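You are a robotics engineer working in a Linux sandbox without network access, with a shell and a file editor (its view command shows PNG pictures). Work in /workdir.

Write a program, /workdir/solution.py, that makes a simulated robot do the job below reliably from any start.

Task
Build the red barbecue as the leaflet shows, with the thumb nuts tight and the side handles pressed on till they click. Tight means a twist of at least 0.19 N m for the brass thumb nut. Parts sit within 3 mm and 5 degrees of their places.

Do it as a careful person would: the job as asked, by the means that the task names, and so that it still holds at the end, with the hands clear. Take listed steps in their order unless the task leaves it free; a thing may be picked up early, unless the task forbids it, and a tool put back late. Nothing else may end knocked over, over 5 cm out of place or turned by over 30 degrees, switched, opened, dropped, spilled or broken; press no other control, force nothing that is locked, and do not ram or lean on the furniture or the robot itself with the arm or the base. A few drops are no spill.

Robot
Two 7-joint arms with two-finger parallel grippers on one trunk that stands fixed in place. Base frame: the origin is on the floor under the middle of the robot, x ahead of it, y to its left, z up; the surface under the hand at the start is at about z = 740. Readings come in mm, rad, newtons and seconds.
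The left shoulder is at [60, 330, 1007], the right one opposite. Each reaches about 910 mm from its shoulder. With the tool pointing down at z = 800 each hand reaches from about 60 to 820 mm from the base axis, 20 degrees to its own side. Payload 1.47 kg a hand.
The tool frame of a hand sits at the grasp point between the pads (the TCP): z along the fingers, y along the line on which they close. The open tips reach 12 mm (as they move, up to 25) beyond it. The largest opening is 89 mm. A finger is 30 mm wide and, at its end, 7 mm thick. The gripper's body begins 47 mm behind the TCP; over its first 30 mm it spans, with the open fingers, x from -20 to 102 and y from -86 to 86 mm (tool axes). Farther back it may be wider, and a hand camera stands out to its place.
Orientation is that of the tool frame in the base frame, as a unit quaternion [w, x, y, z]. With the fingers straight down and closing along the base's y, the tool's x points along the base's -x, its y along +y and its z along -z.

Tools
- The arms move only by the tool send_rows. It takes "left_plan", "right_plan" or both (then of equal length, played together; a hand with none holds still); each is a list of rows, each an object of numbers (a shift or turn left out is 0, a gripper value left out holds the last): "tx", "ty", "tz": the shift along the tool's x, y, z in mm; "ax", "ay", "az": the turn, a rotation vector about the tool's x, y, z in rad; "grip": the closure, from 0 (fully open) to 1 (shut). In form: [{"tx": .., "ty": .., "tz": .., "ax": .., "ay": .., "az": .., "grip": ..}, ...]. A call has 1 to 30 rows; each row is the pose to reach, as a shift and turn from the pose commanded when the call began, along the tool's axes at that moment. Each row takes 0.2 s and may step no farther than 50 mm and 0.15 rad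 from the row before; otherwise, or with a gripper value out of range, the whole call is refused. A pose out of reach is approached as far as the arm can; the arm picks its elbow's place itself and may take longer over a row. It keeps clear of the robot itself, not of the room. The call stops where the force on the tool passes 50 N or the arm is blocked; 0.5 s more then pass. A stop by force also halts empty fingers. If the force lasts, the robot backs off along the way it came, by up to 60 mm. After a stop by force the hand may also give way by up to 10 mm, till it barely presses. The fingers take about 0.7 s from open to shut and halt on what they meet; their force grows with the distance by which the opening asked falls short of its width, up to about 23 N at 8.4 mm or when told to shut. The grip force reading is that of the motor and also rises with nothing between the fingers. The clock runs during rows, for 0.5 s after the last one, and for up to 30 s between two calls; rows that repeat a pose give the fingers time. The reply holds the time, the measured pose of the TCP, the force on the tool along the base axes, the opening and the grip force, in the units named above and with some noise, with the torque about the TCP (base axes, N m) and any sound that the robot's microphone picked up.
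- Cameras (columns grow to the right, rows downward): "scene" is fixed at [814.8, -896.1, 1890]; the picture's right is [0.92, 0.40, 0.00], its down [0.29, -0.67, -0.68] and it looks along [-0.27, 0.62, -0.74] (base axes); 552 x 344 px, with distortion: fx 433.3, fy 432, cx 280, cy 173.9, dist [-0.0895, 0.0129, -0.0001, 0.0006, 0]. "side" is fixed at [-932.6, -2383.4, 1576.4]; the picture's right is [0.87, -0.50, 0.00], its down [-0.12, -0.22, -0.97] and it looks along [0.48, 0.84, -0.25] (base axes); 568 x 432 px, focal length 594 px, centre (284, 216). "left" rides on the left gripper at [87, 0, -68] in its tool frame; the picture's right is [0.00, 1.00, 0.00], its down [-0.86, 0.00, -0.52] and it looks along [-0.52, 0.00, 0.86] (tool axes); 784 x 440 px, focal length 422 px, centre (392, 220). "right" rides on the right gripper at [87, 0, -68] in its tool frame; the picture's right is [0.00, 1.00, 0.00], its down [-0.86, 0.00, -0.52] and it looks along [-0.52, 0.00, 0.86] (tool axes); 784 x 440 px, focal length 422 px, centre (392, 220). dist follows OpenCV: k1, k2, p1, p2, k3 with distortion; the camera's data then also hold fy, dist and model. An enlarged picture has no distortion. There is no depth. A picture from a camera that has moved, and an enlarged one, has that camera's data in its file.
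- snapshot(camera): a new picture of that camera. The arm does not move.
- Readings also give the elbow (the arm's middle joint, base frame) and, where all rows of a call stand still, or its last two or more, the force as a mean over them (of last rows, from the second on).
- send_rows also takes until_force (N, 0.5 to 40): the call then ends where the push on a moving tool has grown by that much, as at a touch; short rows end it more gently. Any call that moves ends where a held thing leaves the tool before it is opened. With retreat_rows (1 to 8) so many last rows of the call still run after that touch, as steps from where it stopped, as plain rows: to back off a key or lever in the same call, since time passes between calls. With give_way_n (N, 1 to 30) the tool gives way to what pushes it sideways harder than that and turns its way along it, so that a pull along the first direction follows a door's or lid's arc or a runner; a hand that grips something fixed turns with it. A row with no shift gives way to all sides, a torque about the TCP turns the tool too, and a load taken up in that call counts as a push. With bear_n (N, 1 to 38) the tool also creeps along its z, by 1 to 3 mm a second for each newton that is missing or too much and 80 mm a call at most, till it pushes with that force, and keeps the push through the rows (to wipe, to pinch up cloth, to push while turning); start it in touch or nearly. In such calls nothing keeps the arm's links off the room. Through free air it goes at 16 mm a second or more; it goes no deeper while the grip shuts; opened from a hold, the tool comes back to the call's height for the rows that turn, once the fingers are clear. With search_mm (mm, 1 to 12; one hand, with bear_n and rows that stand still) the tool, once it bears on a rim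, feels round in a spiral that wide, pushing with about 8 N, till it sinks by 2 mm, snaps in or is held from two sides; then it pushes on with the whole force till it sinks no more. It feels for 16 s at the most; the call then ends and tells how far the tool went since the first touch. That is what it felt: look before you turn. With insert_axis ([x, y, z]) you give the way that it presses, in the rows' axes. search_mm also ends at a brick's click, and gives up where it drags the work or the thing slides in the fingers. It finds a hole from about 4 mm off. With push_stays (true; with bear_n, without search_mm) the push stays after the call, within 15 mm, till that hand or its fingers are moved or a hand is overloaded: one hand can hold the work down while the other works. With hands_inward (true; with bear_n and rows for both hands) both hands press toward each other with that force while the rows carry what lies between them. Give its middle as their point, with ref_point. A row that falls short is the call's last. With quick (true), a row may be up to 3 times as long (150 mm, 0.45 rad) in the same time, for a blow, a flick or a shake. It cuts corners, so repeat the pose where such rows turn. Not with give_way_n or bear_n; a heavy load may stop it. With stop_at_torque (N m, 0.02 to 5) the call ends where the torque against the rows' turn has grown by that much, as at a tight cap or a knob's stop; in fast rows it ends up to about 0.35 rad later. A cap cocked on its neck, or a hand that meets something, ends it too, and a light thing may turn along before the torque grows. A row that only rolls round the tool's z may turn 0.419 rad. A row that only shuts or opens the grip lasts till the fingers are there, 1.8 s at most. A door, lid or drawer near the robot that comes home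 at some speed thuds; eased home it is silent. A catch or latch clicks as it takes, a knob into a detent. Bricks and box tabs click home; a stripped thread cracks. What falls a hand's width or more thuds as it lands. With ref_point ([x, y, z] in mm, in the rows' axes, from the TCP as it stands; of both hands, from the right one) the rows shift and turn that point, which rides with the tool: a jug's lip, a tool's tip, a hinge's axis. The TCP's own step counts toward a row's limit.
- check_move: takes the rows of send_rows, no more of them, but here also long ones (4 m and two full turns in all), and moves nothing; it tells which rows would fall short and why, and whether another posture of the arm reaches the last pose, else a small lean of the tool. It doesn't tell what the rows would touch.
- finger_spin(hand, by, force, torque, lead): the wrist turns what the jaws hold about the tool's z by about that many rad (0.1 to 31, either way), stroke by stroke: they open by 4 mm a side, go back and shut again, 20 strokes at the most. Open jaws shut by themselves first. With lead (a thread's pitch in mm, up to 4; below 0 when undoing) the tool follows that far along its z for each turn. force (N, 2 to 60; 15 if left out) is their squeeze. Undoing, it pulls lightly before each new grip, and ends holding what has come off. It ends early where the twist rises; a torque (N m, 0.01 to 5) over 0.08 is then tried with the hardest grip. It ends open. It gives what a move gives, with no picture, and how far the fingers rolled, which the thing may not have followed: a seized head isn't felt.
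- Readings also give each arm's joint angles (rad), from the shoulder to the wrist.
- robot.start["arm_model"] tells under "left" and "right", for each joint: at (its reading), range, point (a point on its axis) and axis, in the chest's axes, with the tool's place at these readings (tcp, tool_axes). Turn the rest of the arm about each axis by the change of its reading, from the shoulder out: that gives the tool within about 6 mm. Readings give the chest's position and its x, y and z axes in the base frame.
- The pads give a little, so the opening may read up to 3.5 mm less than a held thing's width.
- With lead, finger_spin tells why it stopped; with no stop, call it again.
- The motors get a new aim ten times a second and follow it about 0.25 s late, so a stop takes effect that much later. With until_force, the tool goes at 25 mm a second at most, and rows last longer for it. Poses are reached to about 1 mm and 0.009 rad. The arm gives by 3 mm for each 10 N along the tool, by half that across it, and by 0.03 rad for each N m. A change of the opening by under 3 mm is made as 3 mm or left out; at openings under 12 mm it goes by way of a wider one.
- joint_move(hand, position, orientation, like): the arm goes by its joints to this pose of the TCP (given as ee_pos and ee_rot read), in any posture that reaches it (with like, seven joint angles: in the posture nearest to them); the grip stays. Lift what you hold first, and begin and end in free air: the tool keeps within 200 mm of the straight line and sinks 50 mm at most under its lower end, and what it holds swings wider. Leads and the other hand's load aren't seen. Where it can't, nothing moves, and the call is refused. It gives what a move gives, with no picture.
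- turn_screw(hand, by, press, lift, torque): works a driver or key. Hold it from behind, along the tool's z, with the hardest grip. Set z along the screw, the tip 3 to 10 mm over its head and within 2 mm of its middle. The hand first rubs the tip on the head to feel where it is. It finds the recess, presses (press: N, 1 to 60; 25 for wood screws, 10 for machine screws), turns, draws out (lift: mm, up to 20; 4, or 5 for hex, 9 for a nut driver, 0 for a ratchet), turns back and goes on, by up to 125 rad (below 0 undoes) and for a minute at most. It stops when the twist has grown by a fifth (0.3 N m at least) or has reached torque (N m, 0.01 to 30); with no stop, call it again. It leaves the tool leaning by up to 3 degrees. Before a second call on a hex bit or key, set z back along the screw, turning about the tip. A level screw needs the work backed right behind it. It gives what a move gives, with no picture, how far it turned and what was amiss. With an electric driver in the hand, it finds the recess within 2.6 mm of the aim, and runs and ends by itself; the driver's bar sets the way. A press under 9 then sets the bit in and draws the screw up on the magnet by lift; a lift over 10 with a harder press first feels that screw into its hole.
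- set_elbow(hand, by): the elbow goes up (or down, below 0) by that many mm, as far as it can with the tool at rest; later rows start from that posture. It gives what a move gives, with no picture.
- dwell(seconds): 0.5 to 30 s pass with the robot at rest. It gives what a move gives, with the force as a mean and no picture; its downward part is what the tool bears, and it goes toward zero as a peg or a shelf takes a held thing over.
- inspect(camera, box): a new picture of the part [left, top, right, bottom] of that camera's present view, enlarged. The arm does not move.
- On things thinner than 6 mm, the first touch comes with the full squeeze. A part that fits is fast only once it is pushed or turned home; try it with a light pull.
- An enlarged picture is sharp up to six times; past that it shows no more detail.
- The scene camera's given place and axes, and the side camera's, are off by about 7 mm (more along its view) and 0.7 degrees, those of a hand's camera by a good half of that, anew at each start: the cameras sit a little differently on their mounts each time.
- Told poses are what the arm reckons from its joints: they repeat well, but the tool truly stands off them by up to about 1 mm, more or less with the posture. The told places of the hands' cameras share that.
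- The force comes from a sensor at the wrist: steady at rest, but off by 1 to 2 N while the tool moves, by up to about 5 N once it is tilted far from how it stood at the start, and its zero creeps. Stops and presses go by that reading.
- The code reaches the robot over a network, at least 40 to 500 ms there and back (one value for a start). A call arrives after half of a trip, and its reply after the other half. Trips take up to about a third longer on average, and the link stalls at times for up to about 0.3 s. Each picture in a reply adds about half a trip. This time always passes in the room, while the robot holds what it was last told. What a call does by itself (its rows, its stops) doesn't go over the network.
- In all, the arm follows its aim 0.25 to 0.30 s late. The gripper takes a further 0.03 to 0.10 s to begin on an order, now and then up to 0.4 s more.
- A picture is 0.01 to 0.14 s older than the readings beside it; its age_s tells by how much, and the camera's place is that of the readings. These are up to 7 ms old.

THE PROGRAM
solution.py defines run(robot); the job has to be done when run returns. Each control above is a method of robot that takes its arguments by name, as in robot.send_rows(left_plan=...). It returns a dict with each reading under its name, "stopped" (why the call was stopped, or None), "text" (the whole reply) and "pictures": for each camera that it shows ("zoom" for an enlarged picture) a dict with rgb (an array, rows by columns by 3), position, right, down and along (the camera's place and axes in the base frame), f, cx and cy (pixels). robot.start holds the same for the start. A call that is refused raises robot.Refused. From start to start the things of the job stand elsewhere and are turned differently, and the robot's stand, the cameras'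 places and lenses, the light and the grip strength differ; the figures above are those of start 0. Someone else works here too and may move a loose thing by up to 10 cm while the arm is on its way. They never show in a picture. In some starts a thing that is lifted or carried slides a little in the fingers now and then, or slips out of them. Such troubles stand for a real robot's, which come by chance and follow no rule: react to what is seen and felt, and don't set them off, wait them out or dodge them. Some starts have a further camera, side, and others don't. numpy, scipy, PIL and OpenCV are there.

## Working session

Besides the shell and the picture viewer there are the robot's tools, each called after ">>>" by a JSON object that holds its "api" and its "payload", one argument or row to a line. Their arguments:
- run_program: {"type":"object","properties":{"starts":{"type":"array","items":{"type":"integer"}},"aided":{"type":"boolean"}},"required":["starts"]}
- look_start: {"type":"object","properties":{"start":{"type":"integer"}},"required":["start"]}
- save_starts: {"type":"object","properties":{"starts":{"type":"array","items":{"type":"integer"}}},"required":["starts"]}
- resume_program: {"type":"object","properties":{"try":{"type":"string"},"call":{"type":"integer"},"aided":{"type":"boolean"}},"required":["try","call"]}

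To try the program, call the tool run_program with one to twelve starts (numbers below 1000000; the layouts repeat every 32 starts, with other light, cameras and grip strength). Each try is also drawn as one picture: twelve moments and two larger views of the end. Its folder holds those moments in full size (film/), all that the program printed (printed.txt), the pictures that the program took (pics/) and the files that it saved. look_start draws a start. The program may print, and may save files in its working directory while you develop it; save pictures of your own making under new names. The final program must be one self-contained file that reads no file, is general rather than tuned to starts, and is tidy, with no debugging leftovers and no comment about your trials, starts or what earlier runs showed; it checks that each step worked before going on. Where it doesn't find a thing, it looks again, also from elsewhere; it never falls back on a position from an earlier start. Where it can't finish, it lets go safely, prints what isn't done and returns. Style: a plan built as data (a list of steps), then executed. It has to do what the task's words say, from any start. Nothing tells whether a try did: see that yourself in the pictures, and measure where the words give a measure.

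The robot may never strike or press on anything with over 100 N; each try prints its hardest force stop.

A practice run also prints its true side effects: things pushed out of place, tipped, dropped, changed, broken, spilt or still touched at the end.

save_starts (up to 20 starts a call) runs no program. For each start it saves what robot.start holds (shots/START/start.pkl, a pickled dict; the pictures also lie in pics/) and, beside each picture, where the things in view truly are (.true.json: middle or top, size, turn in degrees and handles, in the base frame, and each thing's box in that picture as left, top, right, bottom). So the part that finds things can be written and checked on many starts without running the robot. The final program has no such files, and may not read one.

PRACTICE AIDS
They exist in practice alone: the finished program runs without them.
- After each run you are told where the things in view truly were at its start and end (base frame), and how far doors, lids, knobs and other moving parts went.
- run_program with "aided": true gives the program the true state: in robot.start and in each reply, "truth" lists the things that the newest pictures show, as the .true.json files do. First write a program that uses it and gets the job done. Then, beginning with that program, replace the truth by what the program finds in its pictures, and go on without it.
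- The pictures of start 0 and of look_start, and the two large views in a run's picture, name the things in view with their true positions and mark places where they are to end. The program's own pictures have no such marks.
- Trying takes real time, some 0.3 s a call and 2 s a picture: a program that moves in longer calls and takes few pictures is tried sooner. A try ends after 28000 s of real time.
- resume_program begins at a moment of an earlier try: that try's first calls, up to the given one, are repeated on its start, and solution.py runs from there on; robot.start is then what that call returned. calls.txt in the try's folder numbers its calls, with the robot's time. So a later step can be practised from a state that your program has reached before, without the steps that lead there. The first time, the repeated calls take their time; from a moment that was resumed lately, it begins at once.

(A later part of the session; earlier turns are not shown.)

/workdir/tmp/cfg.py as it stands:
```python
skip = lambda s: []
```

```bash
cd /workdir && cat src/80_fitter.py
```

```text
# ---------------------------------------------------------------------------------------------
# Taking and setting parts
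# ---------------------------------------------------------------------------------------------

TOLERANCE = 2.8


def misfit(part, seat, standoff=0.0):
    """How far the part is from its seat, or from the stretch of this length above it; a turn counts too."""
    seat = nearest_alike(part, seat)
    ends = np.array([part.model.low, part.model.high]) * (part.kind.turns > 0, 0, 0)
    shifts = carry(part.pose, ends) - carry(seat, ends)
    shifts[:, 2] = (shifts[:, 2] - shifts[:, 2].clip(0, standoff)) * min(1, 12 / part.kind.lead)
    return max(np.linalg.norm(shifts, axis=1).max(), 35 * apart(part.pose, seat)[1])


def hover_height(part, place):
    """How high over its seat a part is clear of the firebox."""
    return max(TABLE_Z + FIREBOX.high[2] + 20 - place[2, 3], part.kind.lead + 20)


class Handler(Planner):
    """Moves parts."""

    def __init__(self, robot):
        super().__init__(robot)
        self.part = None        # the part that is being worked on
        self.source = None      # where a part was last taken from
        self.lookout = None     # the watching hand's pose, what it has to see, and its view before the part came

    def load(self, hand):
        """The part in the hand, with its pose brought up to date."""
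        part, in_hand = self.held[hand]
        part.pose = self.tool(hand) @ in_hand
        return part

    def tool_for(self, hand, place, height=0.0):
        """The tool pose that has the part in the hand so high over this place."""
        return raised(place, height) @ inverse(self.held[hand][1])

    def go(self, hand, *waypoints, **options):
        stop = self.move(hand, *waypoints, **options)
        if stop:
            raise Trouble(f"the {hand} hand was stopped: {stop}")

    def over(self, part, tool, height):
        """The tool pose, raised until the fingertips are so high over the part."""
        tips = carry(tool, gripper_model(round(part.kind.width), False).corners)
        return raised(tool, part.probes()[:, 2].max() - tips[:, 2].min() + height)

    def hover(self, hand, part, hold, opening):
        """Goes to above a hold on a resting part, and looks where exactly the part is."""
        self.grip(hand, opening)
        self.travel(hand, self.over(part, part.pose @ hold, 30 + 0.5 * max(part.radius() - 60, 0)))
        seen = locate(part, [self.snap(hand)], self.things(part), *LYING, pose(part.middle()))
        if not seen.convinces():
            raise Trouble(f"the {part.kind.name} isn't where it was")
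        part.pose = seen.pose

    def take(self, way):
        hand, part, kind = way.hand, way.part, way.part.kind
        part.pose = self.source = way.start
        self.hover(hand, part, way.hold, kind.width + PLAY + 4)
        tool = part.pose @ way.hold
        self.misses.append(tool)
        if self.gap(part, tool, kind.width + PLAY + 4) < 1:
            self.grip(hand, kind.width + PLAY)
        self.go(hand, self.over(part, tool, 10))
        if self.move(hand, tool, step=4.0, until_force=6):
            if apart(self.tool(hand), tool)[0] > 3:
                raise Trouble(f"the fingers met something on their way round the {kind.name}")
            self.go(hand, raised(self.aim[hand], 1.5))
        self.grip(hand, 0)
        if not self.grips(hand, kind):
            raise Trouble(f"the fingers didn't close on the {kind.name}")
        self.held[hand] = (part, inverse(self.aim[hand]) @ part.pose)
        if not self.lift(hand, max(20, kind.lead + 5)):
            raise Trouble(f"the {kind.name} doesn't come up")
        self.misses.pop()

    def lift(self, hand, height):
        """Lifts the part in the hand, or lets go of it if it is held back; tells whether it came up."""
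        kind = self.load(hand).kind
        stop = self.move(hand, raised(self.aim[hand], height), step=5.0, until_force=18 if kind is GRATE else 10)
        if stop and stop != "out of reach" and self.grips(hand, kind):
            self.let_go(hand)
        return hand in self.held and self.grips(hand, kind)

    def hand_over(self, way):
        """Has one hand pick a part up as it lies, and the other take it from there."""
        giver, hand, part = way.first.hand, way.hand, way.part
        self.take(way.first)
        self.travel(giver, self.tool_for(giver, way.first.end))
        self.grip(hand, part.kind.width + 2 * PLAY)
        tool = self.load(giver).pose @ way.hold
        if not any(all(self.follow(hand, goal) for goal in (*detour, tool @ STAND_BACK)) for detour in ((), (HOME[hand],))):
            raise Trouble(f"the {hand} arm has no clear way to the other")
        self.go(hand, tool @ flat(0, 0, -45))
        seen = locate(part, [self.snap(hand)], [], *PASSED, part.pose @ pose(part.model.middle))
        if not (seen.convinces() and self.grips(giver, part.kind)):
            self.go(hand, tool @ STAND_BACK)
            raise Trouble(f"the {part.kind.name} isn't held out as it should be")
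        self.held[giver], tool = (part, inverse(self.tool(giver)) @ seen.pose), seen.pose @ way.hold
        if not self.move(hand, tool @ flat(0, 0, -30), tool, step=4.0, until_force=6):
            self.grip(hand, 0)
        passed = self.grips(hand, part.kind)
        if passed:
            self.held[hand] = (part, inverse(self.aim[hand]) @ seen.pose)
            self.let_go(giver)
        self.go(giver if passed else hand, self.aim[giver if passed else hand] @ STAND_BACK, step=20.0)
        if not passed:
            raise Trouble(f"the fingers didn't close on the {part.kind.name}")

    def grips(self, hand, kind):
        return -4.5 < self.opening(hand) - kind.width < 2

    def let_go(self, hand):
        part = self.load(hand)
        self.grip(hand, part.kind.width + PLAY)
        del self.held[hand]

    def rise_from(self, hand, part):
        stop = self.move(hand, self.over(part, self.aim[hand], 30), step=10.0)
        if stop and stop != "out of reach":
            raise Trouble(f"the {hand} hand was stopped: {stop}")

    def touch_top(self, hand, part, press):
        """Sets the shut fingertips on a part's top."""
        self.hover(hand, part, press @ flat(0, 0, -40), 0)
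        tool = part.pose @ press
        self.misses.append(tool)
        self.go(hand, tool @ flat(0, 0, -40), tool @ flat(0, 0, -8), step=5.0, until_force=8)
        if not self.move(hand, tool @ flat(0, 0, 12), step=1.2, until_force=4):
            raise Trouble(f"the fingertips didn't meet the {part.kind.name}")

    def leave_top(self, hand):
        clear = raised(self.aim[hand], 14)
        self.go(hand, clear, clear @ flat(0, 0, -30), step=10.0)

    def drag(self, way):
        """Slides a part over the table."""
        self.touch_top(way.hand, way.part, way.hold)
        pressing, slide = raised(self.aim[way.hand], -3.5), way.end @ inverse(way.start)
        self.go(way.hand, pressing, slide @ pressing, step=6.0)
        self.leave_top(way.hand)
        way.part.pose = slide @ way.part.pose

    def put_down(self, hand, place):
        """Sets the part in the hand on the table."""
        part = self.held[hand][0]
        self.travel(hand, self.tool_for(hand, place, 30))
        if not self.move(hand, self.tool_for(hand, place, -40), step=2.5, until_force=4):
            raise Trouble(f"the {part.kind.name} didn't come to rest on the table")
        self.let_go(hand)
        self.rise_from(hand, part)
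        part.pose, part.rough = on_table(part, part.pose), tilt_of(part.pose) > 0.1

    def post_lookout(self, way):
        """Takes the other hand to where its camera will tell most about the part at the end of the way."""
        hand, other, tool = way.hand, OTHER[way.hand], way.end @ way.hold
        part, blockers = way.part.at(way.end), self.things(way.part)
        gripper = Thing(gripper_model(round(way.part.kind.width), True), tool)
        frame, hover = pose(part.middle()), hover_height(way.part, way.end)
        lever = np.array([1, 1, 1, part.radius(), part.radius(), part.radius() * (way.part.kind.turns > 0) + 1e-3])

        def knowledge(sight):
            points, tangents = visible_edges(part, sight, blockers, 60)
            motion = sight.motion(points, tangents, frame)[2] / sight.scale(points) / lever if len(points) else np.zeros((1, 6))
            return motion.T @ motion

        fingers = Thing(gripper_model(round(way.part.kind.width), False), tool)
        known = knowledge(Sight(tool @ CAMERA_IN_TOOL, [fingers])) + 0.1 * np.eye(6)

        def fault(sight):
            seen = knowledge(Sight(sight.camera, [sight.grippers[0], gripper]))
            doubt = np.sqrt(np.diag(np.linalg.inv(known + seen))[:6 if way.part.kind.turns else 5].sum())
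            return 3 * doubt + np.linalg.norm(sight.camera[:3, 3] - frame[:3, 3]) / 500

        self.lookout = None
        for aside in (0, 120 * SIDE[other]):
            stance, _ = self.viewpoint(other, part.middle() + (0, aside, hover / 3), (300 + part.radius() / 2, 480), fault,
                                       other_poses=[tool, raised(tool, hover), raised(tool, hover + 50)])
            if stance is not None:
                self.travel(other, stance)
                zone = surroundings(np.vstack([part.probes(), part.probes() + UP * hover]), 40)
                self.lookout = (stance, zone, self.snap(other, zone))
                return

    def measure(self, hand, part, doubt, frame):
        """Finds a part at the firebox, near this hand, in the pictures of both hands."""
        views = [self.snap(hand)]
        if self.lookout and self.follow(OTHER[hand], self.lookout[0]):
            views.append(self.snap(OTHER[hand], self.lookout[1]))
        if not self.register(views, True):
            raise Trouble("the firebox isn't where it was")
        for view in views[1:]:
            view.before = self.lookout[2]
        seen = locate(part, views, self.things(part), *doubt, frame)
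        if not seen.convinces():
            raise Trouble(f"the {part.kind.name} isn't where it should be")
        part.pose = seen.pose

    def measure_load(self, hand, doubt):
        part = self.load(hand)
        if not self.grips(hand, part.kind):
            raise Trouble(f"the {part.kind.name} isn't in the fingers any more")
        self.measure(hand, part, doubt, self.tool(hand) @ flat(0, 0, 15))
        self.held[hand] = (part, inverse(self.tool(hand)) @ part.pose)

    def height_over(self, hand, place):
        return (self.load(hand).middle() - self.load(hand).at(place).middle())[2]

    def push(self, hand, force, rows, **options):
        """Bears straight down with this force."""
        self.send(hand, [self.aim[hand]] * rows, bear_n=force, insert_axis=(-self.aim[hand][2, :3]).tolist(), **options)

    def seat(self, hand, seat, standoff):
        """Lines the part in the hand up by sight, and lowers it to no more than the standoff over a seat in the firebox."""
        part, place = self.load(hand), self.firebox.pose @ seat
        self.travel(hand, self.tool_for(hand, place, hover_height(part, place)))
        self.measure_load(hand, IN_HAND)
        self.misses.append(self.tool_for(hand, place))
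        for attempt in range(4):
            place = nearest_alike(part, self.firebox.pose @ seat)
            if self.gap(part, self.tool_for(hand, place), part.kind.width) < -1.5:
                break
            entry = part.kind.lead + 4
            self.go(hand, self.tool_for(hand, place, max(self.height_over(hand, place), entry)), step=10.0)
            if not self.move(hand, self.tool_for(hand, place, entry), step=5.0, until_force=8):
                self.move(hand, self.tool_for(hand, place, -8), step=1.2, until_force=7)
            if attempt and standoff + 1.5 < self.height_over(hand, place) < entry:
                self.push(hand, 9.0, 2, search_mm=3)
            self.measure_load(hand, SETTLED)
            if misfit(part, self.firebox.pose @ seat, standoff) < TOLERANCE:
                self.misses.pop()
                return
            self.go(hand, raised(self.aim[hand], max(entry - self.height_over(hand, place), 5)), step=4.0, until_force=18)
        raise Trouble(f"the {part.kind.name} doesn't go into its seat")


# ---------------------------------------------------------------------------------------------
# Fastening parts
# ---------------------------------------------------------------------------------------------

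NUT_TORQUE = 0.2
NUT_OPENING = 29.0


@dataclass
class Stroke:
    """A turn of the nut that keeps the fingers clear of the tent brackets and the burner."""
    angle: float        # to either side
    rows: int
    offset: float       # of the fingers' middle from the stud, towards the knobs
    height: float       # of the fingertips over the table

    def poses(self, axis, heading, lean):
        """The tool poses of the stroke about this axis on the table."""
        tips = (-self.offset, 0, self.height + 15 * np.sin(lean))
        tool = pointing_down(tips, heading, lean * np.cos(heading)) @ flat(0, 0, -fingertip(NUT.width))
        return [axis @ flat(0, 0, 0, angle) @ tool for angle in np.linspace(self.angle, -self.angle, self.rows + 1)]


RUNNING, TESTING, TIGHTENING = Stroke(0.42, 6, 8.5, 69.5), Stroke(0.3, 12, 6.0, 67.0), Stroke(0.3, 5, 6.0, 67.0)


def least_lean(hand, axis):
    """How far the hand has to lean to reach a nut on this axis."""
    for lean in np.arange(7) * 0.05:
        if all(best_posture(hand, tool)[1] < 0.8 for tool in RUNNING.poses(axis, 0.0, lean)[::3]):
            return lean
    return np.inf


class Fastener(Handler):
    """Turns the nuts and presses the handles."""

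    def stud_under(self, place):
        return flat(*place[:2, 3], TABLE_Z, yaw_of(self.firebox.pose))

    def turners(self, place):
        """The hands that can best turn a nut at this place."""
        leans = {hand: [least_lean(hand, raised(self.stud_under(place), rise)) for rise in (0, 60)] for hand in HANDS}
        return tuple(hand for hand in HANDS if leans[hand] <= min(leans.values()))

    def start_thread(self, hand):
        """Turns the nut in the hand into its thread, until it holds against a light pull."""
        axis = self.stud_under(self.load(hand).pose)
        pressing = raised(self.aim[hand], -1.2)

        def turned(angle):
            return axis @ flat(0, 0, 0, angle) @ inverse(axis) @ pressing

        for angle in (0.2, 0.3, 0.3):
            self.go(hand, turned(angle), turned(-angle), step=2.0, turn=0.1)
            if self.move(hand, raised(turned(-angle), 6), step=0.6, until_force=3):
                return
            self.go(hand, raised(turned(angle), 6))
        raise Trouble("the thumb nut doesn't take the thread")

    def stroke_poses(self, hand, axis, stroke):
        return stroke.poses(axis, 0.0 if self.aim[hand][:3, 0] @ axis[:3, 0] > 0 else np.pi, least_lean(hand, axis))

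    def strokes(self, hand, axis, stroke, count, **options):
        """Turns the nut on this axis with so many strokes; tells whether its twist stopped them."""
        forth = self.stroke_poses(hand, axis, stroke)
        if not np.allclose(self.aim[hand], forth[0]):
            self.go(hand, forth[0], step=4.0)
        stop = self.send(hand, (forth + forth[::-1]) * count, np.repeat([0, NUT_OPENING] * count, len(forth)), **options)
        if stop:
            self.grip(hand, NUT_OPENING)
        if stop and "torque" not in stop:
            raise Trouble(f"turning the nut was stopped: {stop}")
        return bool(stop)

    def screw(self, hand, part):
        """Runs the nut between the open fingers down its stud and tightens it."""
        axis = self.stud_under(part.pose)
        running = TIGHTENING if least_lean(hand, axis) else RUNNING
        for _ in range(int(13 / running.angle)):
            if (self.strokes(hand, axis, running, 2, stop_at_torque=NUT_TORQUE)
                    and self.strokes(hand, axis, TESTING, 1, stop_at_torque=NUT_TORQUE)):
                self.strokes(hand, axis, TIGHTENING, 2)
                self.go(hand, self.stroke_poses(hand, axis, TESTING)[TESTING.rows // 2])
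                part.fastened = True
                return
        raise Trouble("the nut doesn't come tight")

    def reach_round(self, part):
        """Puts the open fingers of a hand round a nut on its stud; tells which hand."""
        axis, hand = self.stud_under(part.pose), self.turners(part.pose)[0]
        tool = TESTING.poses(axis, 0.0, least_lean(hand, axis))[TESTING.rows // 2]
        self.travel(hand, self.over(part, tool, 30))
        self.grip(hand, NUT_OPENING)
        self.go(hand, tool, step=4.0, until_force=6)
        return hand

    def click(self, hand, part, forces):
        """Pushes the part down with these forces in turn until it clicks."""
        for force in forces:
            if not part.fastened:
                self.push(hand, force, 6)
                part.fastened = "snap" in self.heard or "click" in self.heard

    def press(self, part):
        """Presses a part home that rests on its pegs."""
        _, hand, press = min(((cost + self.effort(hand, part, part.pose @ press, 0, MOST_COST), hand, press)
                              for cost, press in presses_of(part.kind) for hand in HANDS), key=lambda choice: choice[0])
        self.touch_top(hand, part, press)
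        self.click(hand, part, (20.0, 34.0))
        part.fastened = True
        self.leave_top(hand)
        return hand
```

```bash
cd /workdir && cat src/85_plan.py; cat dev/hooks.py dev/x_run.py
```

```text
# ---------------------------------------------------------------------------------------------
# The plan
# ---------------------------------------------------------------------------------------------

@dataclass(eq=False)
class Step:
    """A part, its seat in the firebox's frame, and how it is fastened there."""
    name: str
    kind: Kind
    seat: np.ndarray
    fastening: str = None


def row(kind, names, x, ys, z, yaw=0.0, fastening=None):
    return [Step(f"{name} {kind.name}".strip(), kind, flat(x, y, z, yaw), fastening) for name, y in zip(names, ys)]


THREE = ("left", "middle", "right")
PLAN = [
    *row(BURNER, THREE, STUD_X, BAYS, BURNER_SEAT),
    *row(NUT, THREE, STUD_X, BAYS, BURNER_SEAT + TAB, fastening="screw"),
    *row(CHANNEL, HANDS, 12, (59, -59), 58.8, np.pi / 2),
    *row(TENT, THREE, 0, BAYS, 81),
    *row(GRATE, THREE[::-1], 0, BAYS[::-1], 104.8),
    *row(HANDLE, HANDS, 0, (209, -209), 79, fastening="click"),
    *row(CUP, [""], -102, [-212], 47),
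    *row(POST, HANDS, 112, (192, -192), 75),
    *row(RACK, [""], 112, [0], 183, np.pi / 2),
]
MOST_TRIES = 12
STANDOFF = {None: 0.0, "screw": 8.0, "click": 11.0}     # how high over its seat a part rests before it is fastened


class Builder(Fastener):
    """Carries out the plan."""

    def choose_way(self, step, parts):
        """The next way for one of these parts; one that has fallen into the firebox comes first."""
        for self.part in parts:
            if self.part.rough and not self.confirm(self.part):
                raise Trouble(f"the {step.kind.name} isn't where it was")
        goal = self.firebox.pose @ step.seat
        halts = [self.firebox.pose @ later.seat for later in self.open_steps()[1:]
                 if later.kind is step.kind and not later.fastening]
        fallen = [part for part in parts if self.in_firebox(part)]
        way = self.next_way(fallen or sorted(parts, key=lambda part: -part.middle()[1] * step.seat[1, 3]), goal,
                            self.turners(goal) if step.fastening == "screw" else (), halts)
        self.part = way.part
        return way

    def mount(self, step, way):
        """Moves a part to a seat and fastens it, or else to where that is easier."""
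        hand, part, seat = way.hand, way.part, inverse(self.firebox.pose) @ way.end
        if way.dragged:
            self.drag(way)
            return
        if way.first:
            self.hand_over(way)
        if seat[2, 3] > 30:
            self.post_lookout(way)
        if not way.first:
            self.take(way)
        if seat[2, 3] <= 30:
            self.put_down(hand, way.end)
            return
        self.heard, part.fastened = "", False
        self.seat(hand, seat, STANDOFF[step.fastening])
        if step.fastening == "screw":
            self.start_thread(hand)
        if step.fastening == "click":
            self.click(hand, part, (16.0, 26.0))
        self.let_go(hand)
        if step.fastening == "screw":
            self.screw(hand, part)
        self.rise_from(hand, part)
        if part.fastened or not step.fastening:
            self.check_seated(hand, part, seat)

    def fasten(self, step, part):
        """Fastens a part that is loose in its seat."""
        if step.fastening == "click":
            hand = self.press(part)
        else:
            hand = self.reach_round(part)
            self.screw(hand, part)
            self.rise_from(hand, part)
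        self.check_seated(hand, part, step.seat)

    def check_seated(self, hand, part, seat):
        part.pose = nearest_alike(part, self.firebox.pose @ seat)
        self.measure(hand, part, SEATED, part.pose @ pose(part.model.middle))
        if misfit(part, self.firebox.pose @ seat) > TOLERANCE:
            raise Trouble(f"the {part.kind.name} doesn't sit in its seat")

    def advance(self, step):
        """Does the next thing that the step needs; it is done once a part has been seen fast in its seat."""
        parts = [part for part in self.parts if part.kind is step.kind and not part.step]
        seated = [part for part in parts if misfit(part, self.firebox.pose @ step.seat, STANDOFF[step.fastening]) < TOLERANCE]
        self.lookout = None
        self.part = (seated or parts or [Part(step.kind.model, self.firebox.pose, step.kind)])[0]
        if not parts:
            raise Trouble(f"no {step.kind.name} is to be seen")
        if not seated:
            self.mount(step, self.choose_way(step, parts))
        elif step.fastening and not self.part.fastened:
            self.fasten(step, self.part)
        else:
            self.part.step = step

    def open_steps(self):
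        return [step for step in PLAN if not any(part.step is step for part in self.parts)]

    def free_hands(self):
        """Puts down what the hands hold, and lifts them clear."""
        for hand, (part, in_hand) in list(self.held.items()):
            if self.grips(hand, part.kind) and self.lift(hand, part.kind.lead + 5):
                spots = itertools.islice(self.free_spots(part), 20 * (part.kind is not POST))
                places = (self.stance(hand, part, spot, inverse(in_hand))[1] for spot in spots)
                self.put_down(hand, next((place for place in places if place is not None), self.source))
            elif hand in self.held:
                self.load(hand)
                del self.held[hand]
        for hand in HANDS:
            if self.room(hand, self.aim[hand], self.joints(hand), ROOM) < ROOM or self.aim[hand][2, 3] < TABLE_Z + 150:
                self.grip(hand, self.opening(hand) + PLAY)
                self.move(hand, raised(self.aim[hand], 60), step=5.0, until_force=18)

    def recover(self):
        self.free_hands()
        self.look_again(self.part)

    def persist(self, action, *arguments):
        """Does something and, after any trouble, gets ready to go on."""
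        try:
            action(*arguments)
        except Trouble as trouble:
            print(f"Trying again, because {trouble}.")
            for _ in range(2):
                with contextlib.suppress(Trouble):
                    return self.recover()
            self.recover()

    def build(self):
        try:
            self.survey()
        except Trouble as trouble:
            print(f"Looking round again, because {trouble}.")
            self.survey()
        tries = collections.Counter()
        while self.open_steps():
            step = self.open_steps()[0]
            tries[step] += 1
            if tries[step] > MOST_TRIES:
                raise Trouble(f"the {step.name} wasn't fitted in {MOST_TRIES} tries")
            self.persist(self.advance, step)

    def withdraw(self):
        with contextlib.suppress(Trouble):
            self.free_hands()
        with contextlib.suppress(Trouble):
            self.go_home()


def run(robot):
    builder = Builder(robot)
    try:
        builder.build()
    except Trouble as trouble:
        print(f"Stopping, because {trouble}.")
    builder.withdraw()
    undone = [step.name for step in builder.open_steps()]
    print(f"Not done: {', '.join(undone)}." if undone else "The barbecue is built.")


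# ---- development hooks (never part of the final program) ----
import pickle, time, os, json, traceback
np.set_printoptions(suppress=True, linewidth=200, precision=2)
_LOG = open('dev.txt', 'w'); _T0 = time.time(); _N = [0]; _VIEWS = []; _FITS = []; _QUIET = [True]; _LIVE = collections.deque(maxlen=4); _TRACE = []
import builtins
def say(*a): builtins.print(f'[{_N[0]}]', *a, file=_LOG, flush=True)
def tw(M): return twist_of(M) * [1, 1, 1, 1e3, 1e3, 1e3]
_call = Arms.call
def _logged_call(self, control, **k):
    try: r = _call(self, control, **k)
    except Trouble as e: say('REFUSED', e); raise
    _N[0] += 1
    _TRACE.append((_N[0], control, {a: b for a, b in k.items() if not a.endswith('_plan')}, {a: b for a, b in r.items() if a != 'pictures'}))
    extra = ' / '.join(l for l in r['text'].split('\n') if not l.startswith(('left_', 'right_', 'chest', 'time', 'left joints', 'right joints', 'stopped in row')))[:400]
    stop = str(r.get('stopped')).split('; the commanded')[0]
    if (r.get('stopped') and 'changed by as much' not in stop) or control not in ('send_rows', 'snapshot', 'inspect', 'joint_move') or 'bear_n' in k or any(w in r['text'] for w in ('reach', 'sound', 'heard', 'click', 'thud')):
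        say(control, 'stopped:', stop, '|', extra, *[('T', r[h + '_ft_torque'], self.force(h), self.opening(h)) for h in HANDS if 'stop_at_torque' in k and h + '_plan' in k], *[(h, self.force(h).round(1), self.tool(h)[2, 3]) for h in HANDS if 'bear_n' in k and h + '_plan' in k])
    return r
Arms.call = _logged_call
_snap = Bench.snap
def _logged_snap(self, hand, zoom_on=None):
    v = _snap(self, hand, zoom_on); v.n = _N[0]; v.zoom = zoom_on is not None; _LIVE.append(v)
    _VIEWS.append(dict(n=v.n, hand=hand, zoom=v.zoom, opening=self.opening(hand), tool=self.tool(hand), other=(self.tool(OTHER[hand]), self.opening(OTHER[hand])), told=v.told, focal=v.focal, centre=v.centre)); return v
Bench.snap = _logged_snap
_travel = Bench.travel
def _logged_travel(self, hand, goal):
    _travel(self, hand, goal)
    _QUIET[0] or say('travel', hand, goal[:3, 3].round(), 'err', np.round(apart(goal, self.tool(hand)), 3), 'q', self.joints(hand).round(1))
Bench.travel = _logged_travel
def part_list(b): return [(p.kind.name, p.pose, PLAN.index(p.step) if p.step else None) for p in b.parts]
def save_state(b, **more):
    pickle.dump(dict(views=_VIEWS, fits=_FITS, confirms=_CONF, trace=_TRACE, mounts=b.mounts, firebox=b.firebox and b.firebox.pose, table=b.table and b.table.pose, leaflet=b.leaflet and b.leaflet.pose, board=b.board and b.board.pose, parts=part_list(b), **more), open('state.pkl', 'wb'))
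def start_number(): return int(os.getcwd().split('start')[-1])
KBN = {k.name: k for k in KINDS}
def restore(b, S):
    b.mounts = S['mounts']; b.firebox = Thing(FIREBOX, S['firebox']); b.table = Thing(TABLE, S['table']); b.leaflet = Thing(LEAFLET, S['leaflet']); b.board = S['board'] is not None and Thing(BOARD, S['board']) or None
    b.parts = [Part(KBN[n].model, T, KBN[n], None if m is None else PLAN[m], f or m is not None) for (n, T, m), f in zip(S['parts'], S.get('fastened', [False] * 99))]; b.aim = S['aim']
    b.held = {h: (b.parts[i], T) for h, (i, T) in S.get('held', {}).items()}; b.source = S.get('source'); b.misses = S.get('misses', [])
    for p in b.parts: p.rough = p.kind is NUT and not p.step and not b.in_firebox(p)
    if S.get('part'):
        i, n, T = S['part']; b.part = b.parts[i] if i is not None else Part(KBN[n].model, T, KBN[n])
_CK = {}
def checkpoint(b, note):
    _CK[_N[0]] = dict(n=_N[0], note=note, time=b.state['time'], aim=dict(b.aim), mounts=b.mounts, firebox=b.firebox.pose, table=b.table.pose, leaflet=b.leaflet.pose, board=b.board and b.board.pose, parts=part_list(b),
                      held={h: (b.parts.index(p), T) for h, (p, T) in b.held.items()}, fastened=[p.fastened for p in b.parts], source=b.source, misses=list(b.misses),
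                      part=b.part and (b.parts.index(b.part) if b.part in b.parts else None, b.part.kind.name, b.part.pose))
    pickle.dump(_CK, open('ck.pkl', 'wb')); say('===', note, 't %.0f cpu %.0f real %.0f' % (b.state['time'], time.process_time(), time.time() - _T0)); save_state(b)
def resumed(b):
    """the checkpoint named in tmp/resume.txt (run folder, key), if this is a resumed try"""
    if b.state['time'] < 1: return None
    run, k = open('/workdir/tmp/resume.txt').read().split(); S = pickle.load(open(f'/workdir/runs/{run}/ck.pkl', 'rb'))[int(k)]
    restore(b, S); _N[0] = S['n']; say('resumed', run, k, S['time'], b.state['time']); return S
def wrap_method(cls, name, after):
    old = getattr(cls, name)
    def new(self, *a, **k):
        r = old(self, *a, **k); after(self, r, *a, **k); return r
    setattr(cls, name, new)
def F(b, hand): return 'F', b.force(hand).round(1), 'w', b.opening(hand)
def name_of(thing): return getattr(getattr(thing, 'kind', None), 'name', 'firebox' if thing.model is FIREBOX or len(thing.model.solids) >= len(FIREBOX.solids) else '-')
_locate = locate
def locate(thing, views, blockers, spread, bounds, frame):
    r = _locate(thing, views, blockers, spread, bounds, frame)
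    say('   loc', name_of(thing), [v.n for v in views], '%.2f/%.2f' % (r.match, r.weakest), 'moved', tw(inverse(frame) @ r.pose @ inverse(thing.pose) @ frame).round(1))
    _FITS.append(dict(ns=[v.n for v in views], cams=[v.camera for v in views], kind=[k.name for k in KINDS if k.model is thing.model], before=[v.before and v.before.n for v in views], start=thing.pose, pose=r.pose, frame=frame, doubt=(spread, bounds),
                      blockers=[(name_of(t), t.pose) for t in blockers if name_of(t) != '-']))
    return r
_fit_nut = fit_nut
def fit_nut(*a):
    r = _fit_nut(*a); say('   fit_nut %.2f/%.2f' % (r.match, r.weakest), r.pose[:3, 3].round(1), 'tilt %.2f' % tilt_of(r.pose)); return r
_misfit = misfit
def misfit(part, seat, standoff=0.0):
    r = _misfit(part, seat, standoff); say('   misfit %.1f' % r, tw(inverse(nearest_alike(part, seat)) @ part.pose).round(1)); return r
def way_text(b, r):
    if r.first: return f'PASS {r.first.hand}->{r.hand} cost {r.cost:.2f} from {r.first.start[:3, 3].round()} meet {r.first.end[:3, 3].round()} to {r.end[:3, 3].round()}'
    direct = r.end[2, 3] > TABLE_Z + 30
    return f"{r.hand} cost {r.cost:.2f} lean {np.arcsin((r.start @ r.hold)[2, 0]):.2f} from {r.start[:3, 3].round()} tilt {tilt_of(r.start):.2f} to {r.end[:3, 3].round()} " + ('DRAG' if r.dragged else 'direct' if direct else 'HALT')
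wrap_method(Planner, 'next_way', lambda b, r, *a: say('WAY', way_text(b, r)))
_confirm = Surveyor.confirm; _CONF = []
def confirm(b, part):
    n0, start, t0 = _N[0], part.pose, time.process_time(); known = [(p.kind.name, p.pose) for p in b.parts if p is not part]
    r = _confirm(b, part)
    views = [v for v in _LIVE if v.n > n0]
    _CONF.append(dict(kind=part.kind.name, start=start, pose=part.pose, ok=r, ns=[v.n for v in views], cams=[v.camera for v in views], known=known, firebox=b.firebox.pose))
    say('CONFIRM', part.kind.name, r, [v.n for v in views], 'from', Thing(part.model, start).middle().round(), 'to', part.middle().round(), 'tilt %.2f' % tilt_of(part.pose), 'cpu %.0f' % (time.process_time() - t0)); return r
Surveyor.confirm = confirm
_faw = fit_any_way_up
def fit_any_way_up(*a):
    r = _faw(*a); say('   any way up %.2f/%.2f' % (r.match, r.weakest), 'tilt %.2f' % tilt_of(r.pose)); return r
wrap_method(Surveyor, 'look_again', lambda b, r, part: say('LOOKED AGAIN', part.kind.name, 'missing', [(k.name, b.missing(k)) for k in KINDS if b.missing(k)], 'cpu %.0f' % time.process_time()))
wrap_method(Handler, 'take', lambda b, r, way: say('took', *F(b, way.hand)))
wrap_method(Fastener, 'screw', lambda b, r, hand, *a: say('screwed', *F(b, hand), 't', b.state['time']))
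wrap_method(Fastener, 'start_thread', lambda b, r, hand, *a: say('thread', r, *F(b, hand), b.tool(hand)[2, 3]))
wrap_method(Surveyor, 'find_parts', lambda b, r, *a: say('missing', [(k.name, b.missing(k)) for k in KINDS if b.missing(k)]))
_review = Surveyor.review
def review(b, views):
    before = list(b.parts); _review(b, views); say('review lost', [(p.kind.name, p.middle().round()) for p in before if p not in b.parts])
Surveyor.review = review

_CFG = {}; exec(open('/workdir/tmp/cfg.py').read(), _CFG)
_survey, _advance, _recover, _withdraw, _run = Builder.survey, Builder.advance, Builder.recover, Builder.withdraw, run
def survey(b):
    S = resumed(b)
    if S is None: _survey(b)
    _QUIET[0] = False
    for k in _CFG['skip'](start_number()): _SKIP.add(PLAN[k])
    exec(open('/workdir/tmp/pre.txt').read(), {**globals(), 'b': b})
    if S and S.get('note', '').startswith('TROUBLE'): b.recover()
_SKIP = set(); _open = Builder.open_steps
def advance(b, step):
    if not any(p.kind is step.kind and not p.step and _misfit(p, b.firebox.pose @ step.seat) < TOLERANCE and (p.fastened or not step.fastening) for p in b.parts): checkpoint(b, f'STEP {PLAN.index(step)} {step.name}')
    try: _advance(b, step)
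    except Trouble as e: checkpoint(b, f'TROUBLE {e}'); raise
def recover(b):
    try: _recover(b)
    except Trouble as e: say('TROUBLE IN RECOVERY', e); raise
def withdraw(b):
    if b.table: checkpoint(b, 'END')
    _withdraw(b); save_state(b)
Builder.survey, Builder.advance, Builder.recover, Builder.withdraw = survey, advance, recover, withdraw
Builder.open_steps = lambda b: [s for s in _open(b) if s not in _SKIP]
def print(*a): say('PRINT', *a)
def run(robot):
    try: _run(robot)
    except Exception: say(traceback.format_exc())
    import resource; say('memory', resource.getrusage(0).ru_maxrss // 1024)
```

```bash
cd /workdir && ls runs | tail -15; cat tmp/sum.sh tmp/log.sh; tmp/sum.sh 037 2>&1 | cut -c1-220 | head -120
```

```text
036_start223
036_start224
036_start225
036_start226
036_start227
037_start230
037_start239
037_start245
037_start250
037_start251
037_start252
037_start253
037_start254
037_start255
037_start256
#!/bin/bash
# sum.sh RUN : troubles and ends of a batch
cd /workdir; for d in runs/$1*; do echo "## $d $(grep -h 'END\|memory' $d/dev.txt | sed 's/=== //' | tr '\n' ' ')"
awk '/=== STEP/{step=$4} /TROUBLE|PRINT (Stop|Not)|Traceback|Error|HALT|DRAG|review lost \[\(|missing \[\(/{print step": "$0}' $d/dev.txt | sed 's/stopped in row/row/; s/; the commanded pose.*//; s/np.float64//g; s/array//g; s/  */ /g; s/=== TROUBLE/T/; s/ t [0-9]* cpu.*//; s/arm was stopped on its way//' | cut -c1-${2:-150} | head -${3:-25}; done
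#!/bin/bash
# log.sh RUN [width] : the short form of a dev log
cd /workdir; for d in runs/$1*; do echo "## $d"
grep -v "travel\|loc firebox" $d/dev.txt | sed 's/stopped: stopped in row/row/; s/the force on the tool changed by as much as was asked/touch/; s/np.float64//g; s/array//g; s/  */ /g; s/\[ /[/g' | cut -c1-${2:-230}; cat $d/printed.txt; done
## runs/037_start230 [959] END t 2178 cpu 423 real 2577 [961] memory 392 
3: [130] WAY right cost 1.96 lean 0.00 from [ 320. -460. 754.] tilt 0.00 to [341. 1. 740.] HALT
4: [204] WAY right cost 3.04 lean 0.11 from [ 273. -152. 744.] tilt 0.70 to [341. 1. 740.] HALT
5: [277] WAY right cost 6.03 lean 1.14 from [ 209. -416. 755.] tilt 3.14 to [ 244. -253. 756.] HALT
5: [296] WAY right cost 2.66 lean 1.06 from [ 242. -235. 753.] tilt 1.58 to [ 390. -173. 742.] HALT
5: [314] WAY left cost 6.53 lean 1.14 from [ 391. -170. 757.] tilt 3.14 to [ 237. -245. 756.] HALT
5: [345] WAY right cost 2.20 lean 1.13 from [ 235. -249. 752.] tilt 1.54 to [ 390. -173. 742.] HALT
5: [356] T the right : row 20 (right hand): the held thing left the tool
18: [740] T the right hand was stopped: out of reach
18: [772] T the fingers met something on their way round the rack post
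18: [814] missing [('rack post', 1)]
18: [846] missing [('rack post', 1)]
18: [893] T no hand can take a rack post to its place
## runs/037_start239 [891] END t 1990 cpu 216 real 2352 [893] memory 325 
3: [142] WAY right cost 2.64 lean 0.00 from [ 280. -500. 740.] tilt 0.00 to [ 389. -221. 740.] HALT
5: [275] WAY right cost 6.21 lean 1.14 from [ 190. -466. 756.] tilt 3.14 to [ 243. -229. 756.] HALT
5: [294] WAY right cost 2.60 lean 1.09 from [ 242. -231. 753.] tilt 1.53 to [ 241. -221. 742.] HALT
10: [482] T the right : stopped (right hand): the held thing left the tool
13: [614] T the fingers met something on their way round the grate
16: [723] T the right : row 4 (right hand): the held thing left the tool
19: [840] T the right : row 4 (right hand): the held thing left the tool
19: [859] WAY left cost 0.34 lean 0.00 from [303. 86. 740.] tilt 0.00 to [277. 71. 740.] DRAG
## runs/037_start245 [818] END t 2289 cpu 1349 real 3366 [819] memory 303 
: [46] missing [('grate', 1)]
0: [86] T the left : row 5 (left hand): the held thing left the tool
3: [205] T the fingers didn't close on the thumb nut
3: [226] WAY right cost 1.82 lean 0.00 from [ 607. -193. 740.] tilt 0.00 to [ 368. -123. 740.] HALT
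3: [229] T the thumb nut isn't where it was
3: [254] WAY right cost 1.93 lean 0.00 from [ 372. -406. 754.] tilt 0.00 to [ 368. -123. 740.] HALT
3: [319] T turning the nut was stopped: row 4 (left hand): the held thing left the tool
3: [345] T turning the nut was stopped: row 3 (left hand): the held thing left the tool
3: [369] T turning the nut was stopped: row 18 (left hand): the held thing left the tool
3: [394] T turning the nut was stopped: row 18 (left hand): the held thing left the tool
4: [426] WAY right cost 5.87 lean 1.14 from [ 328. -502. 757.] tilt 3.14 to [ 336. -172. 756.] HALT
4: [446] WAY right cost 2.87 lean -0.22 from [ 334. -172. 752.] tilt 1.52 to [ 366. -148. 742.] HALT
4: [517] T turning the nut was stopped: row 19 (left hand): the held thing left the tool
4: [543] T turning the nut was stopped: row 5 (left hand): the held thing left the tool
4: [567] T turning the nut was stopped: row 17 (left hand): the held thing left the tool
5: [599] T no hand can take a thumb nut to its place
5: [619] T no hand can take a thumb nut to its place
5: [637] T no hand can take a thumb nut to its place
5: [655] T no hand can take a thumb nut to its place
5: [672] T no hand can take a thumb nut to its place
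5: [690] T no hand can take a thumb nut to its place
5: [710] T no hand can take a thumb nut to its place
5: [727] T no hand can take a thumb nut to its place
5: [744] T no hand can take a thumb nut to its place
5: [760] T no hand can take a thumb nut to its place
## runs/037_start250 [752] END t 1731 cpu 187 real 2035 [754] memory 291 
3: [132] WAY right cost 1.87 lean -0.10 from [ 506. -622. 740.] tilt 0.00 to [ 294. -101. 740.] HALT
3: [157] T the fingers didn't close on the thumb nut
5: [290] WAY left cost 7.20 lean 1.04 from [ 382. -256. 757.] tilt 3.14 to [ 286. -346. 756.] HALT
5: [303] T the left arm has no clear way to [ 370. -253. 812.]
5: [320] WAY right cost 7.20 lean 1.14 from [ 382. -257. 756.] tilt 3.14 to [ 286. -346. 756.] HALT
5: [339] WAY right cost 3.73 lean 1.18 from [ 285. -343. 751.] tilt 1.49 to [ 294. -101. 740.] HALT
## runs/037_start251 [734] END t 1897 cpu 152 real 2069 [736] memory 294 
3: [146] WAY right cost 2.12 lean 0.00 from [ 580. -267. 748.] tilt 0.00 to [ 340. -223. 740.] HALT
5: [284] WAY right cost 3.18 lean -0.60 from [ 448. -552. 740.] tilt 0.00 to [ 389. -272. 740.] HALT
10: [470] T the fingers met something on their way round the heat tent
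## runs/037_start252 [731] END t 1789 cpu 157 real 2018 [733] memory 285 
1: [85] T the burner isn't where it should be
4: [237] WAY right cost 1.87 lean -0.10 from [ 475. -425. 740.] tilt 0.00 to [510. -98. 740.] HALT
15: [589] WAY left cost 1.37 lean 0.75 from [833. 644. 740.] tilt 0.00 to [703. 609. 740.] DRAG
19: [699] WAY right cost 0.71 lean 0.00 from [263. 180. 740.] tilt 0.00 to [241. 159. 740.] DRAG
## runs/037_start253 [716] END t 1746 cpu 163 real 1963 [718] memory 291 
3: [133] WAY right cost 2.07 lean -0.20 from [ 492. -515. 740.] tilt 0.00 to [ 294. -148. 740.] HALT
4: [206] WAY right cost 2.22 lean -0.20 from [ 434. -390. 754.] tilt 0.00 to [ 294. -148. 740.] HALT
5: [281] WAY right cost 2.78 lean 1.01 from [ 285. -462. 752.] tilt 1.53 to [ 318. -199. 742.] HALT
15: [576] WAY left cost 0.75 lean 0.50 from [825. 358. 740.] tilt 0.00 to [752. 377. 740.] DRAG
19: [685] WAY left cost 0.30 lean 0.00 from [334. 74. 740.] tilt 0.00 to [305. 67. 740.] DRAG
## runs/037_start254 [608] END t 1725 cpu 271 real 1902 [610] memory 291 
3: [134] WAY right cost 2.63 lean 0.03 from [ 359. -492. 745.] tilt 0.65 to [ 367. -222. 740.] HALT
4: [210] WAY right cost 3.44 lean -0.60 from [ 306. -497. 740.] tilt 0.00 to [ 367. -222. 740.] HALT
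5: [287] WAY left cost 6.08 lean 1.14 from [ 259. -183. 756.] tilt 3.14 to [ 287. -247. 756.] HALT
5: [298] T the left arm has no clear way to [ 245. -183. 810.]
5: [315] WAY left cost 6.08 lean 1.14 from [ 259. -183. 756.] tilt 3.14 to [ 287. -247. 756.] HALT
5: [325] T the left arm has no clear way to [ 245. -183. 810.]
5: [340] WAY left cost 6.08 lean 1.14 from [ 259. -183. 755.] tilt 3.14 to [ 287. -247. 756.] HALT
5: [350] T the left arm has no clear way to [ 244. -183. 810.]
5: [365] WAY left cost 6.08 lean 1.14 from [ 259. -183. 755.] tilt 3.14 to [ 287. -247. 756.] HALT
5: [375] T the left arm has no clear way to [ 244. -183. 809.]
5: [390] WAY left cost 6.08 lean 1.14 from [ 259. -183. 756.] tilt 3.14 to [ 287. -247. 756.] HALT
5: [400] T the left arm has no clear way to [ 245. -183. 810.]
5: [415] WAY left cost 6.08 lean 1.14 from [ 259. -183. 755.] tilt 3.14 to [ 287. -247. 756.] HALT
5: [425] T the left arm has no clear way to [ 244. -183. 809.]
5: [440] WAY left cost 6.08 lean 1.14 from [ 259. -184. 755.] tilt 3.14 to [ 287. -247. 756.] HALT
5: [450] T the left arm has no clear way to [ 245. -184. 809.]
5: [465] WAY left cost 6.08 lean 1.14 from [ 259. -183. 756.] tilt 3.14 to [ 287. -247. 756.] HALT
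5: [475] T the left arm has no clear way to [ 244. -183. 810.]
5: [490] WAY left cost 6.08 lean 1.14 from [ 259. -183. 756.] tilt 3.14 to [ 287. -247. 756.] HALT
5: [500] T the left arm has no clear way to [ 244. -183. 810.]
5: [515] WAY left cost 6.08 lean 1.14 from [ 259. -183. 755.] tilt 3.14 to [ 287. -247. 756.] HALT
5: [525] T the left arm has no clear way to [ 244. -183. 809.]
5: [540] WAY left cost 6.08 lean 1.14 from [ 259. -183. 755.] tilt 3.14 to [ 287. -247. 756.] HALT
5: [550] T the left arm has no clear way to [ 245. -183. 810.]
5: [565] WAY left cost 6.08 lean 1.14 from [ 259. -183. 755.] tilt 3.14 to [ 287. -247. 756.] HALT
## runs/037_start255 [675] END t 1506 cpu 137 real 1752 [677] memory 278 
3: [132] WAY right cost 1.86 lean 0.00 from [ 312. -513. 740.] tilt 0.00 to [316. -74. 740.] HALT
7: [350] WAY left cost 0.53 lean 0.00 from [317. 110. 740.] tilt 0.00 to [302. 114. 740.] DRAG
## runs/037_start256 [846] END t 2319 cpu 233 real 2463 [848] memory 337 
0: [62] T the burner isn't where it should be
14: [587] T the side handle doesn't sit in its seat
14: [612] T the fingers met something on their way round the side handle
14: [640] T the side handle doesn't sit in its seat
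14: [666] T the fingers met something on their way round the side handle
15: [696] WAY left cost 0.76 lean 0.50 from [758. 639. 740.] tilt 0.00 to [693. 602. 740.] DRAG
19: [814] WAY right cost 1.04 lean -0.25 from [292. 215. 740.] tilt 0.00 to [263. 163. 740.] DRAG
```

```bash
cd /workdir && cat dev/sim.py dev/offb.py tmp/ed.py tmp/simp.py
```

```text
"""kinematic dry run of the plan from a checkpoint, with perfect perception: sim.py RUN[:KEY] ..."""
exec(open('/workdir/dev/offb.py').read())
LOG = []
def locate(thing, views, blockers, spread, bounds, frame):
    counts = [len(visible_edges(thing, v, blockers)[0]) for v in views]
    full = len(visible_edges(thing, Sight(looking_at(thing.middle(), 600, 0) @ CAMERA_IN_TOOL), [])[0])
    if sum(counts) < 0.25 * full and thing.model is not FIREBOX: LOG.append(f'POOR SIGHT {counts}/{full}')
    return Fit(thing.pose, 1.0, 1.0) if sum(counts) > 5 else Fit(thing.pose)
def fit(thing, *a): return Fit(thing.pose, 1.0, 1.0, None, 999)
class Sim(Builder):
    clock = 0; way = None
    def register(self, views, anew): return True
    def mount(self, step, way): self.way = way; super().mount(step, way)
    def put(self, hand, tool, joints):
        x, y, z, w = Rotation.from_matrix(tool[:3, :3]).as_quat(); self.aim[hand] = tool
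        self.state.update({f'{hand}_ee_pos': tool[:3, 3], f'{hand}_ee_rot': [w, x, y, z], f'{hand}_joint angles': joints})
    def call(self, control, **k):
        for hand in HANDS:
            if hand + '_plan' in k: self.grip(hand, 88.7 * (1 - k[hand + '_plan'][-1]['grip']))
    def grip(self, hand, opening):
        w = self.way
        for v in (w, w and w.first):
            if opening == 0 and v and not v.dragged and v.hand == hand and apart(v.part.pose @ v.hold, self.aim[hand])[0] < 5: opening = v.part.kind.width
        self.state[f'{hand}_gripper_width'] = opening
    def touches(self, hand, tool):
        if tool[2, 3] >= self.aim[hand][2, 3] - 1e-6: return hand in self.held and self.way.part.kind is NUT and self.threaded
        if hand in self.held:
            part, T = self.held[hand]; at = part.at(tool @ T)
            return at.probes()[:, 2].min() < TABLE_Z or (np.linalg.norm((at.pose - self.way.end)[:2, 3]) < 3 and at.pose[2, 3] < self.way.end[2, 3])
        return self.opening(hand) < 1 and clearance(self.gripper(hand, tool), [self.way.part], 1) < -0.3
    threaded = False
    def start_thread(self, hand): self.threaded = True; r = super().start_thread(hand); self.threaded = False; return r
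    def send(self, hand, poses, openings=(), **options):
        self.clock += 0.2 * len(poses) + 0.8
        for p in poses:
            j = best_posture(hand, p, self.joints(hand), 1.0)[0]
            if j is None: LOG.append(f'unreach {hand} {p[:3, 3].round()}'); j = self.joints(hand)
            if 'until_force' in options and self.touches(hand, p): return 'touch'
            self.put(hand, p, j)
        if len(openings): self.state[f'{hand}_gripper_width'] = openings[-1]
        if 'bear_n' in options: self.heard += 'snap'
        return 'torque' if 'stop_at_torque' in options else None
    def swing(self, hand, tool, joints): self.put(hand, tool, joints); self.clock += 3.5
    def snap(self, hand, zoom_on=None): return self.sight(hand, self.tool(hand))
    def confirm(self, part):
        self.look_round(part, 2); part.rough = False
        if tilt_of(part.pose) < 0.01:
            z = TABLE_Z
            while clearance(part.at(flat(*part.pose[:2, 3], z)), self.things(part), 1) < -2: z += 7
            part.pose = flat(*part.pose[:2, 3], z)
        return True
    def put_down(self, hand, place):
        part = self.held[hand][0]; super().put_down(hand, place); t = tilt_of(part.pose)
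        if t > 0.02:
            axis = unit(np.cross(UP, part.pose[:3, 2])); goal = 0 if t < 0.8 else np.pi / 2
            part.pose[:3, :3] = pose(turn=axis * (goal - t))[:3, :3] @ part.pose[:3, :3]; part.pose = on_table(part, part.pose)
    def choose_way(self, step, parts):
        t0 = time.time(); w = super().choose_way(step, parts); direct = apart(nearest_alike(w.part.at(w.end) if 0 else Part(w.part.model, w.end, w.part.kind), self.firebox.pose @ step.seat), w.end)[0] < 1
        if w.first: LOG.append(f'*PASS {w.first.hand[0]}>{w.hand[0]} {w.cost:.1f} meet {w.first.end[:3, 3].round()} to {w.end[:3, 3].round()} ({time.time() - t0:.0f}s)')
        else: LOG.append(f"{'' if direct and w.cost < 3 else '*'}{w.hand[0]}{w.cost:.1f}/{np.arcsin((w.start @ w.hold)[2, 0]):.1f}" + (f' drag {(w.end - w.start)[:2, 3].round()}' if w.dragged else '' if direct else f' via {w.end[:3, 3].round()}') + (f' ({time.time() - t0:.0f}s)' if time.time() - t0 > 15 else ''))
        return w
    def post_lookout(self, way):
        super().post_lookout(way)
        if not self.lookout: LOG.append('NO LOOKOUT')
    def follow(self, hand, goal):
        r = super().follow(hand, goal)
        if not r and self.lookout and goal is self.lookout[0]: LOG.append('LOOKOUT BLOCKED')
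        return r
def simulate(name, steps=range(20), edit=None):
    run, *key = name.split(':'); d = glob.glob(f'/workdir/runs/{run}*')[0]
    key = int(key[0]) if key else min(pickle.load(open(d + '/ck.pkl', 'rb')))
    b = builder_at(run, key); b.__class__ = Sim; t0 = time.time(); out = []
    if edit: edit(b)
    for k in steps:
        LOG.clear()
        for leg in range(8):
            if PLAN[k] not in b.open_steps(): break
            try: b.advance(PLAN[k])
            except Trouble as e:
                LOG.append(f'TROUBLE {e}')
                try: b.free_hands()
                except Trouble as e: LOG.append(f'IN RECOVERY {e}'); b.held.clear()
                if sum('TROUBLE' in l for l in LOG) > 1: break
        if PLAN[k] in b.open_steps():
            LOG.append('NOT DONE'); loose = [p for p in b.parts if p.kind is PLAN[k].kind and not p.step]
            if loose: p = loose[0]; LOG.append(str(carry(inverse(b.firebox.pose), p.middle()).round())); p.pose = b.firebox.pose @ PLAN[k].seat; p.step = PLAN[k]; p.fastened = True
        if len(LOG) > 1 + (PLAN[k].kind is NUT) or any(l[0] == '*' for l in LOG): out.append(f'{k}: ' + ' '.join(dict.fromkeys(LOG)))
    try: b.go_home()
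    except Trouble as e: out.append(f'HOME {e}')
    print(run, '%.0fs' % (time.time() - t0), 'clock %.0f' % b.clock, '\n    '.join([''] + out), flush=True); return b
if __name__ == '__main__':
    for name in sys.argv[1:]: simulate(name)
"""offline Builder at a checkpoint of a run"""
exec(open('/workdir/dev/lib.py').read())
KBN = {k.name: k for k in KINDS}
class FakeRobot:
    class Refused(Exception): pass
    def __init__(self, start): self.start = start
def builder_at(run, key, upto=None):
    d = glob.glob(f'/workdir/runs/{run}*')[0]; CK = pickle.load(open(d + '/ck.pkl', 'rb')); S = CK[key]; st = {}
    for n, c, k, r in pickle.load(open(d + '/state.pkl', 'rb'))['trace']:
        if n <= (upto or key): st.update(r)
    b = Builder(FakeRobot(st))
    b.mounts = S['mounts']; b.firebox = Thing(FIREBOX, S['firebox']); b.table = Thing(TABLE, S['table']); b.leaflet = Thing(LEAFLET, S['leaflet']); b.board = S['board'] is not None and Thing(BOARD, S['board']) or None
    b.parts = [Part(KBN[n].model, T, KBN[n], None if m is None else PLAN[m], m is not None) for n, T, m in S['parts']]
    if upto is None: b.aim = S['aim']
    for p, f in zip(b.parts, S.get('fastened', [])): p.fastened = f
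    for p in b.parts: p.rough = p.kind is NUT and not p.step and not b.in_firebox(p)
    b.source = S.get('source')
    if S.get('part'):
        i, n, T = S['part']; b.part = b.parts[i] if i is not None else Part(KBN[n].model, T, KBN[n])
    b.held = {h: (b.parts[i], T) for h, (i, T) in S.get('held', {}).items()}
    return b
def nm(b, t): return getattr(getattr(t, 'kind', None), 'name', None) or {id(FIREBOX): 'firebox', id(KNOBS): 'knobs', id(LEAFLET): 'leaflet', id(BOARD): 'board', id(WALL_AND_SHELF): 'wall', id(PEDESTAL): 'pedestal'}[id(t.model)]
def why(b, hand, tool, joints=None):
    joints, strain = (joints, 0) if joints is not None else best_posture(hand, tool)
    if joints is None: return 'no posture'
    g = b.gripper(hand, tool); limb = limb_points(hand, joints)
    return 'strain %.2f' % strain, [(nm(b, t), round(clearance(g, [t], 30))) for t in b.obstacles() if clearance(g, [t], 30) < 30], 'limb', [(nm(b, t), round(t.distance(limb, 100) - 62)) for t in b.obstacles() if t.distance(limb, 100) < 92 and t not in b.pedestals], 'off', round(b.elbow_room(hand, tool, joints))
def sub(f,a,b,n=1):
    f='/workdir/'+f; s=open(f).read(); assert a in s,(f,a); open(f,'w').write(s.replace(a,b) if n==0 else s.replace(a,b,n))
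def between(f,a,b,new):
    f='/workdir/'+f; s=open(f).read(); i=s.index(a); j=s.index(b,i+1) if b else len(s); open(f,'w').write(s[:i]+new+s[j:])
__name__='x'
exec(open('/workdir/dev/sim.py').read())
def case(run, k, roll, seed, pitch=0.0):
    rng=np.random.default_rng(seed)
    def edit(b):
        for s in PLAN[:k]:
            p=[p for p in b.parts if p.kind is s.kind and not p.step][0]; p.pose=b.firebox.pose@s.seat; p.step=s; p.fastened=True
        kind=PLAN[k].kind; ps=[p for p in b.parts if p.kind is kind and not p.step]; p=ps[0]
        for q,s in zip(ps[1:],[s for s in PLAN[k+1:] if s.kind is kind]): q.pose=b.firebox.pose@s.seat; q.step=s; q.fastened=True
        while True:
            spot=carry(b.table.pose,(rng.uniform(-330,100),rng.uniform(-450,450),0))
            p.pose=on_table(p,flat(*spot,rng.uniform(0,6.3))@pose(turn=(roll,0,0))@pose(-kind.model.middle))
            if clearance(p,b.obstacles(p),15)>=15 and not b.over_firebox(p.middle()): break
        print(kind.name,'roll',roll,'at',p.middle().round(),end=' ')
    simulate(run,[k],edit)
cases=[(2,2.06),(2,np.pi),(7,np.pi/2),(7,np.pi),(15,np.pi/2),(15,np.pi),(10,np.pi-0.4),(18,np.pi/2),(16,np.pi/2),(16,np.pi),(13,np.pi),(19,np.pi)]
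par=int(sys.argv[1])
for i,(k,roll) in enumerate(cases):
    if i%2==par: case(['035_start209','035_start213','033_start170'][i%3],k,roll,i)
```

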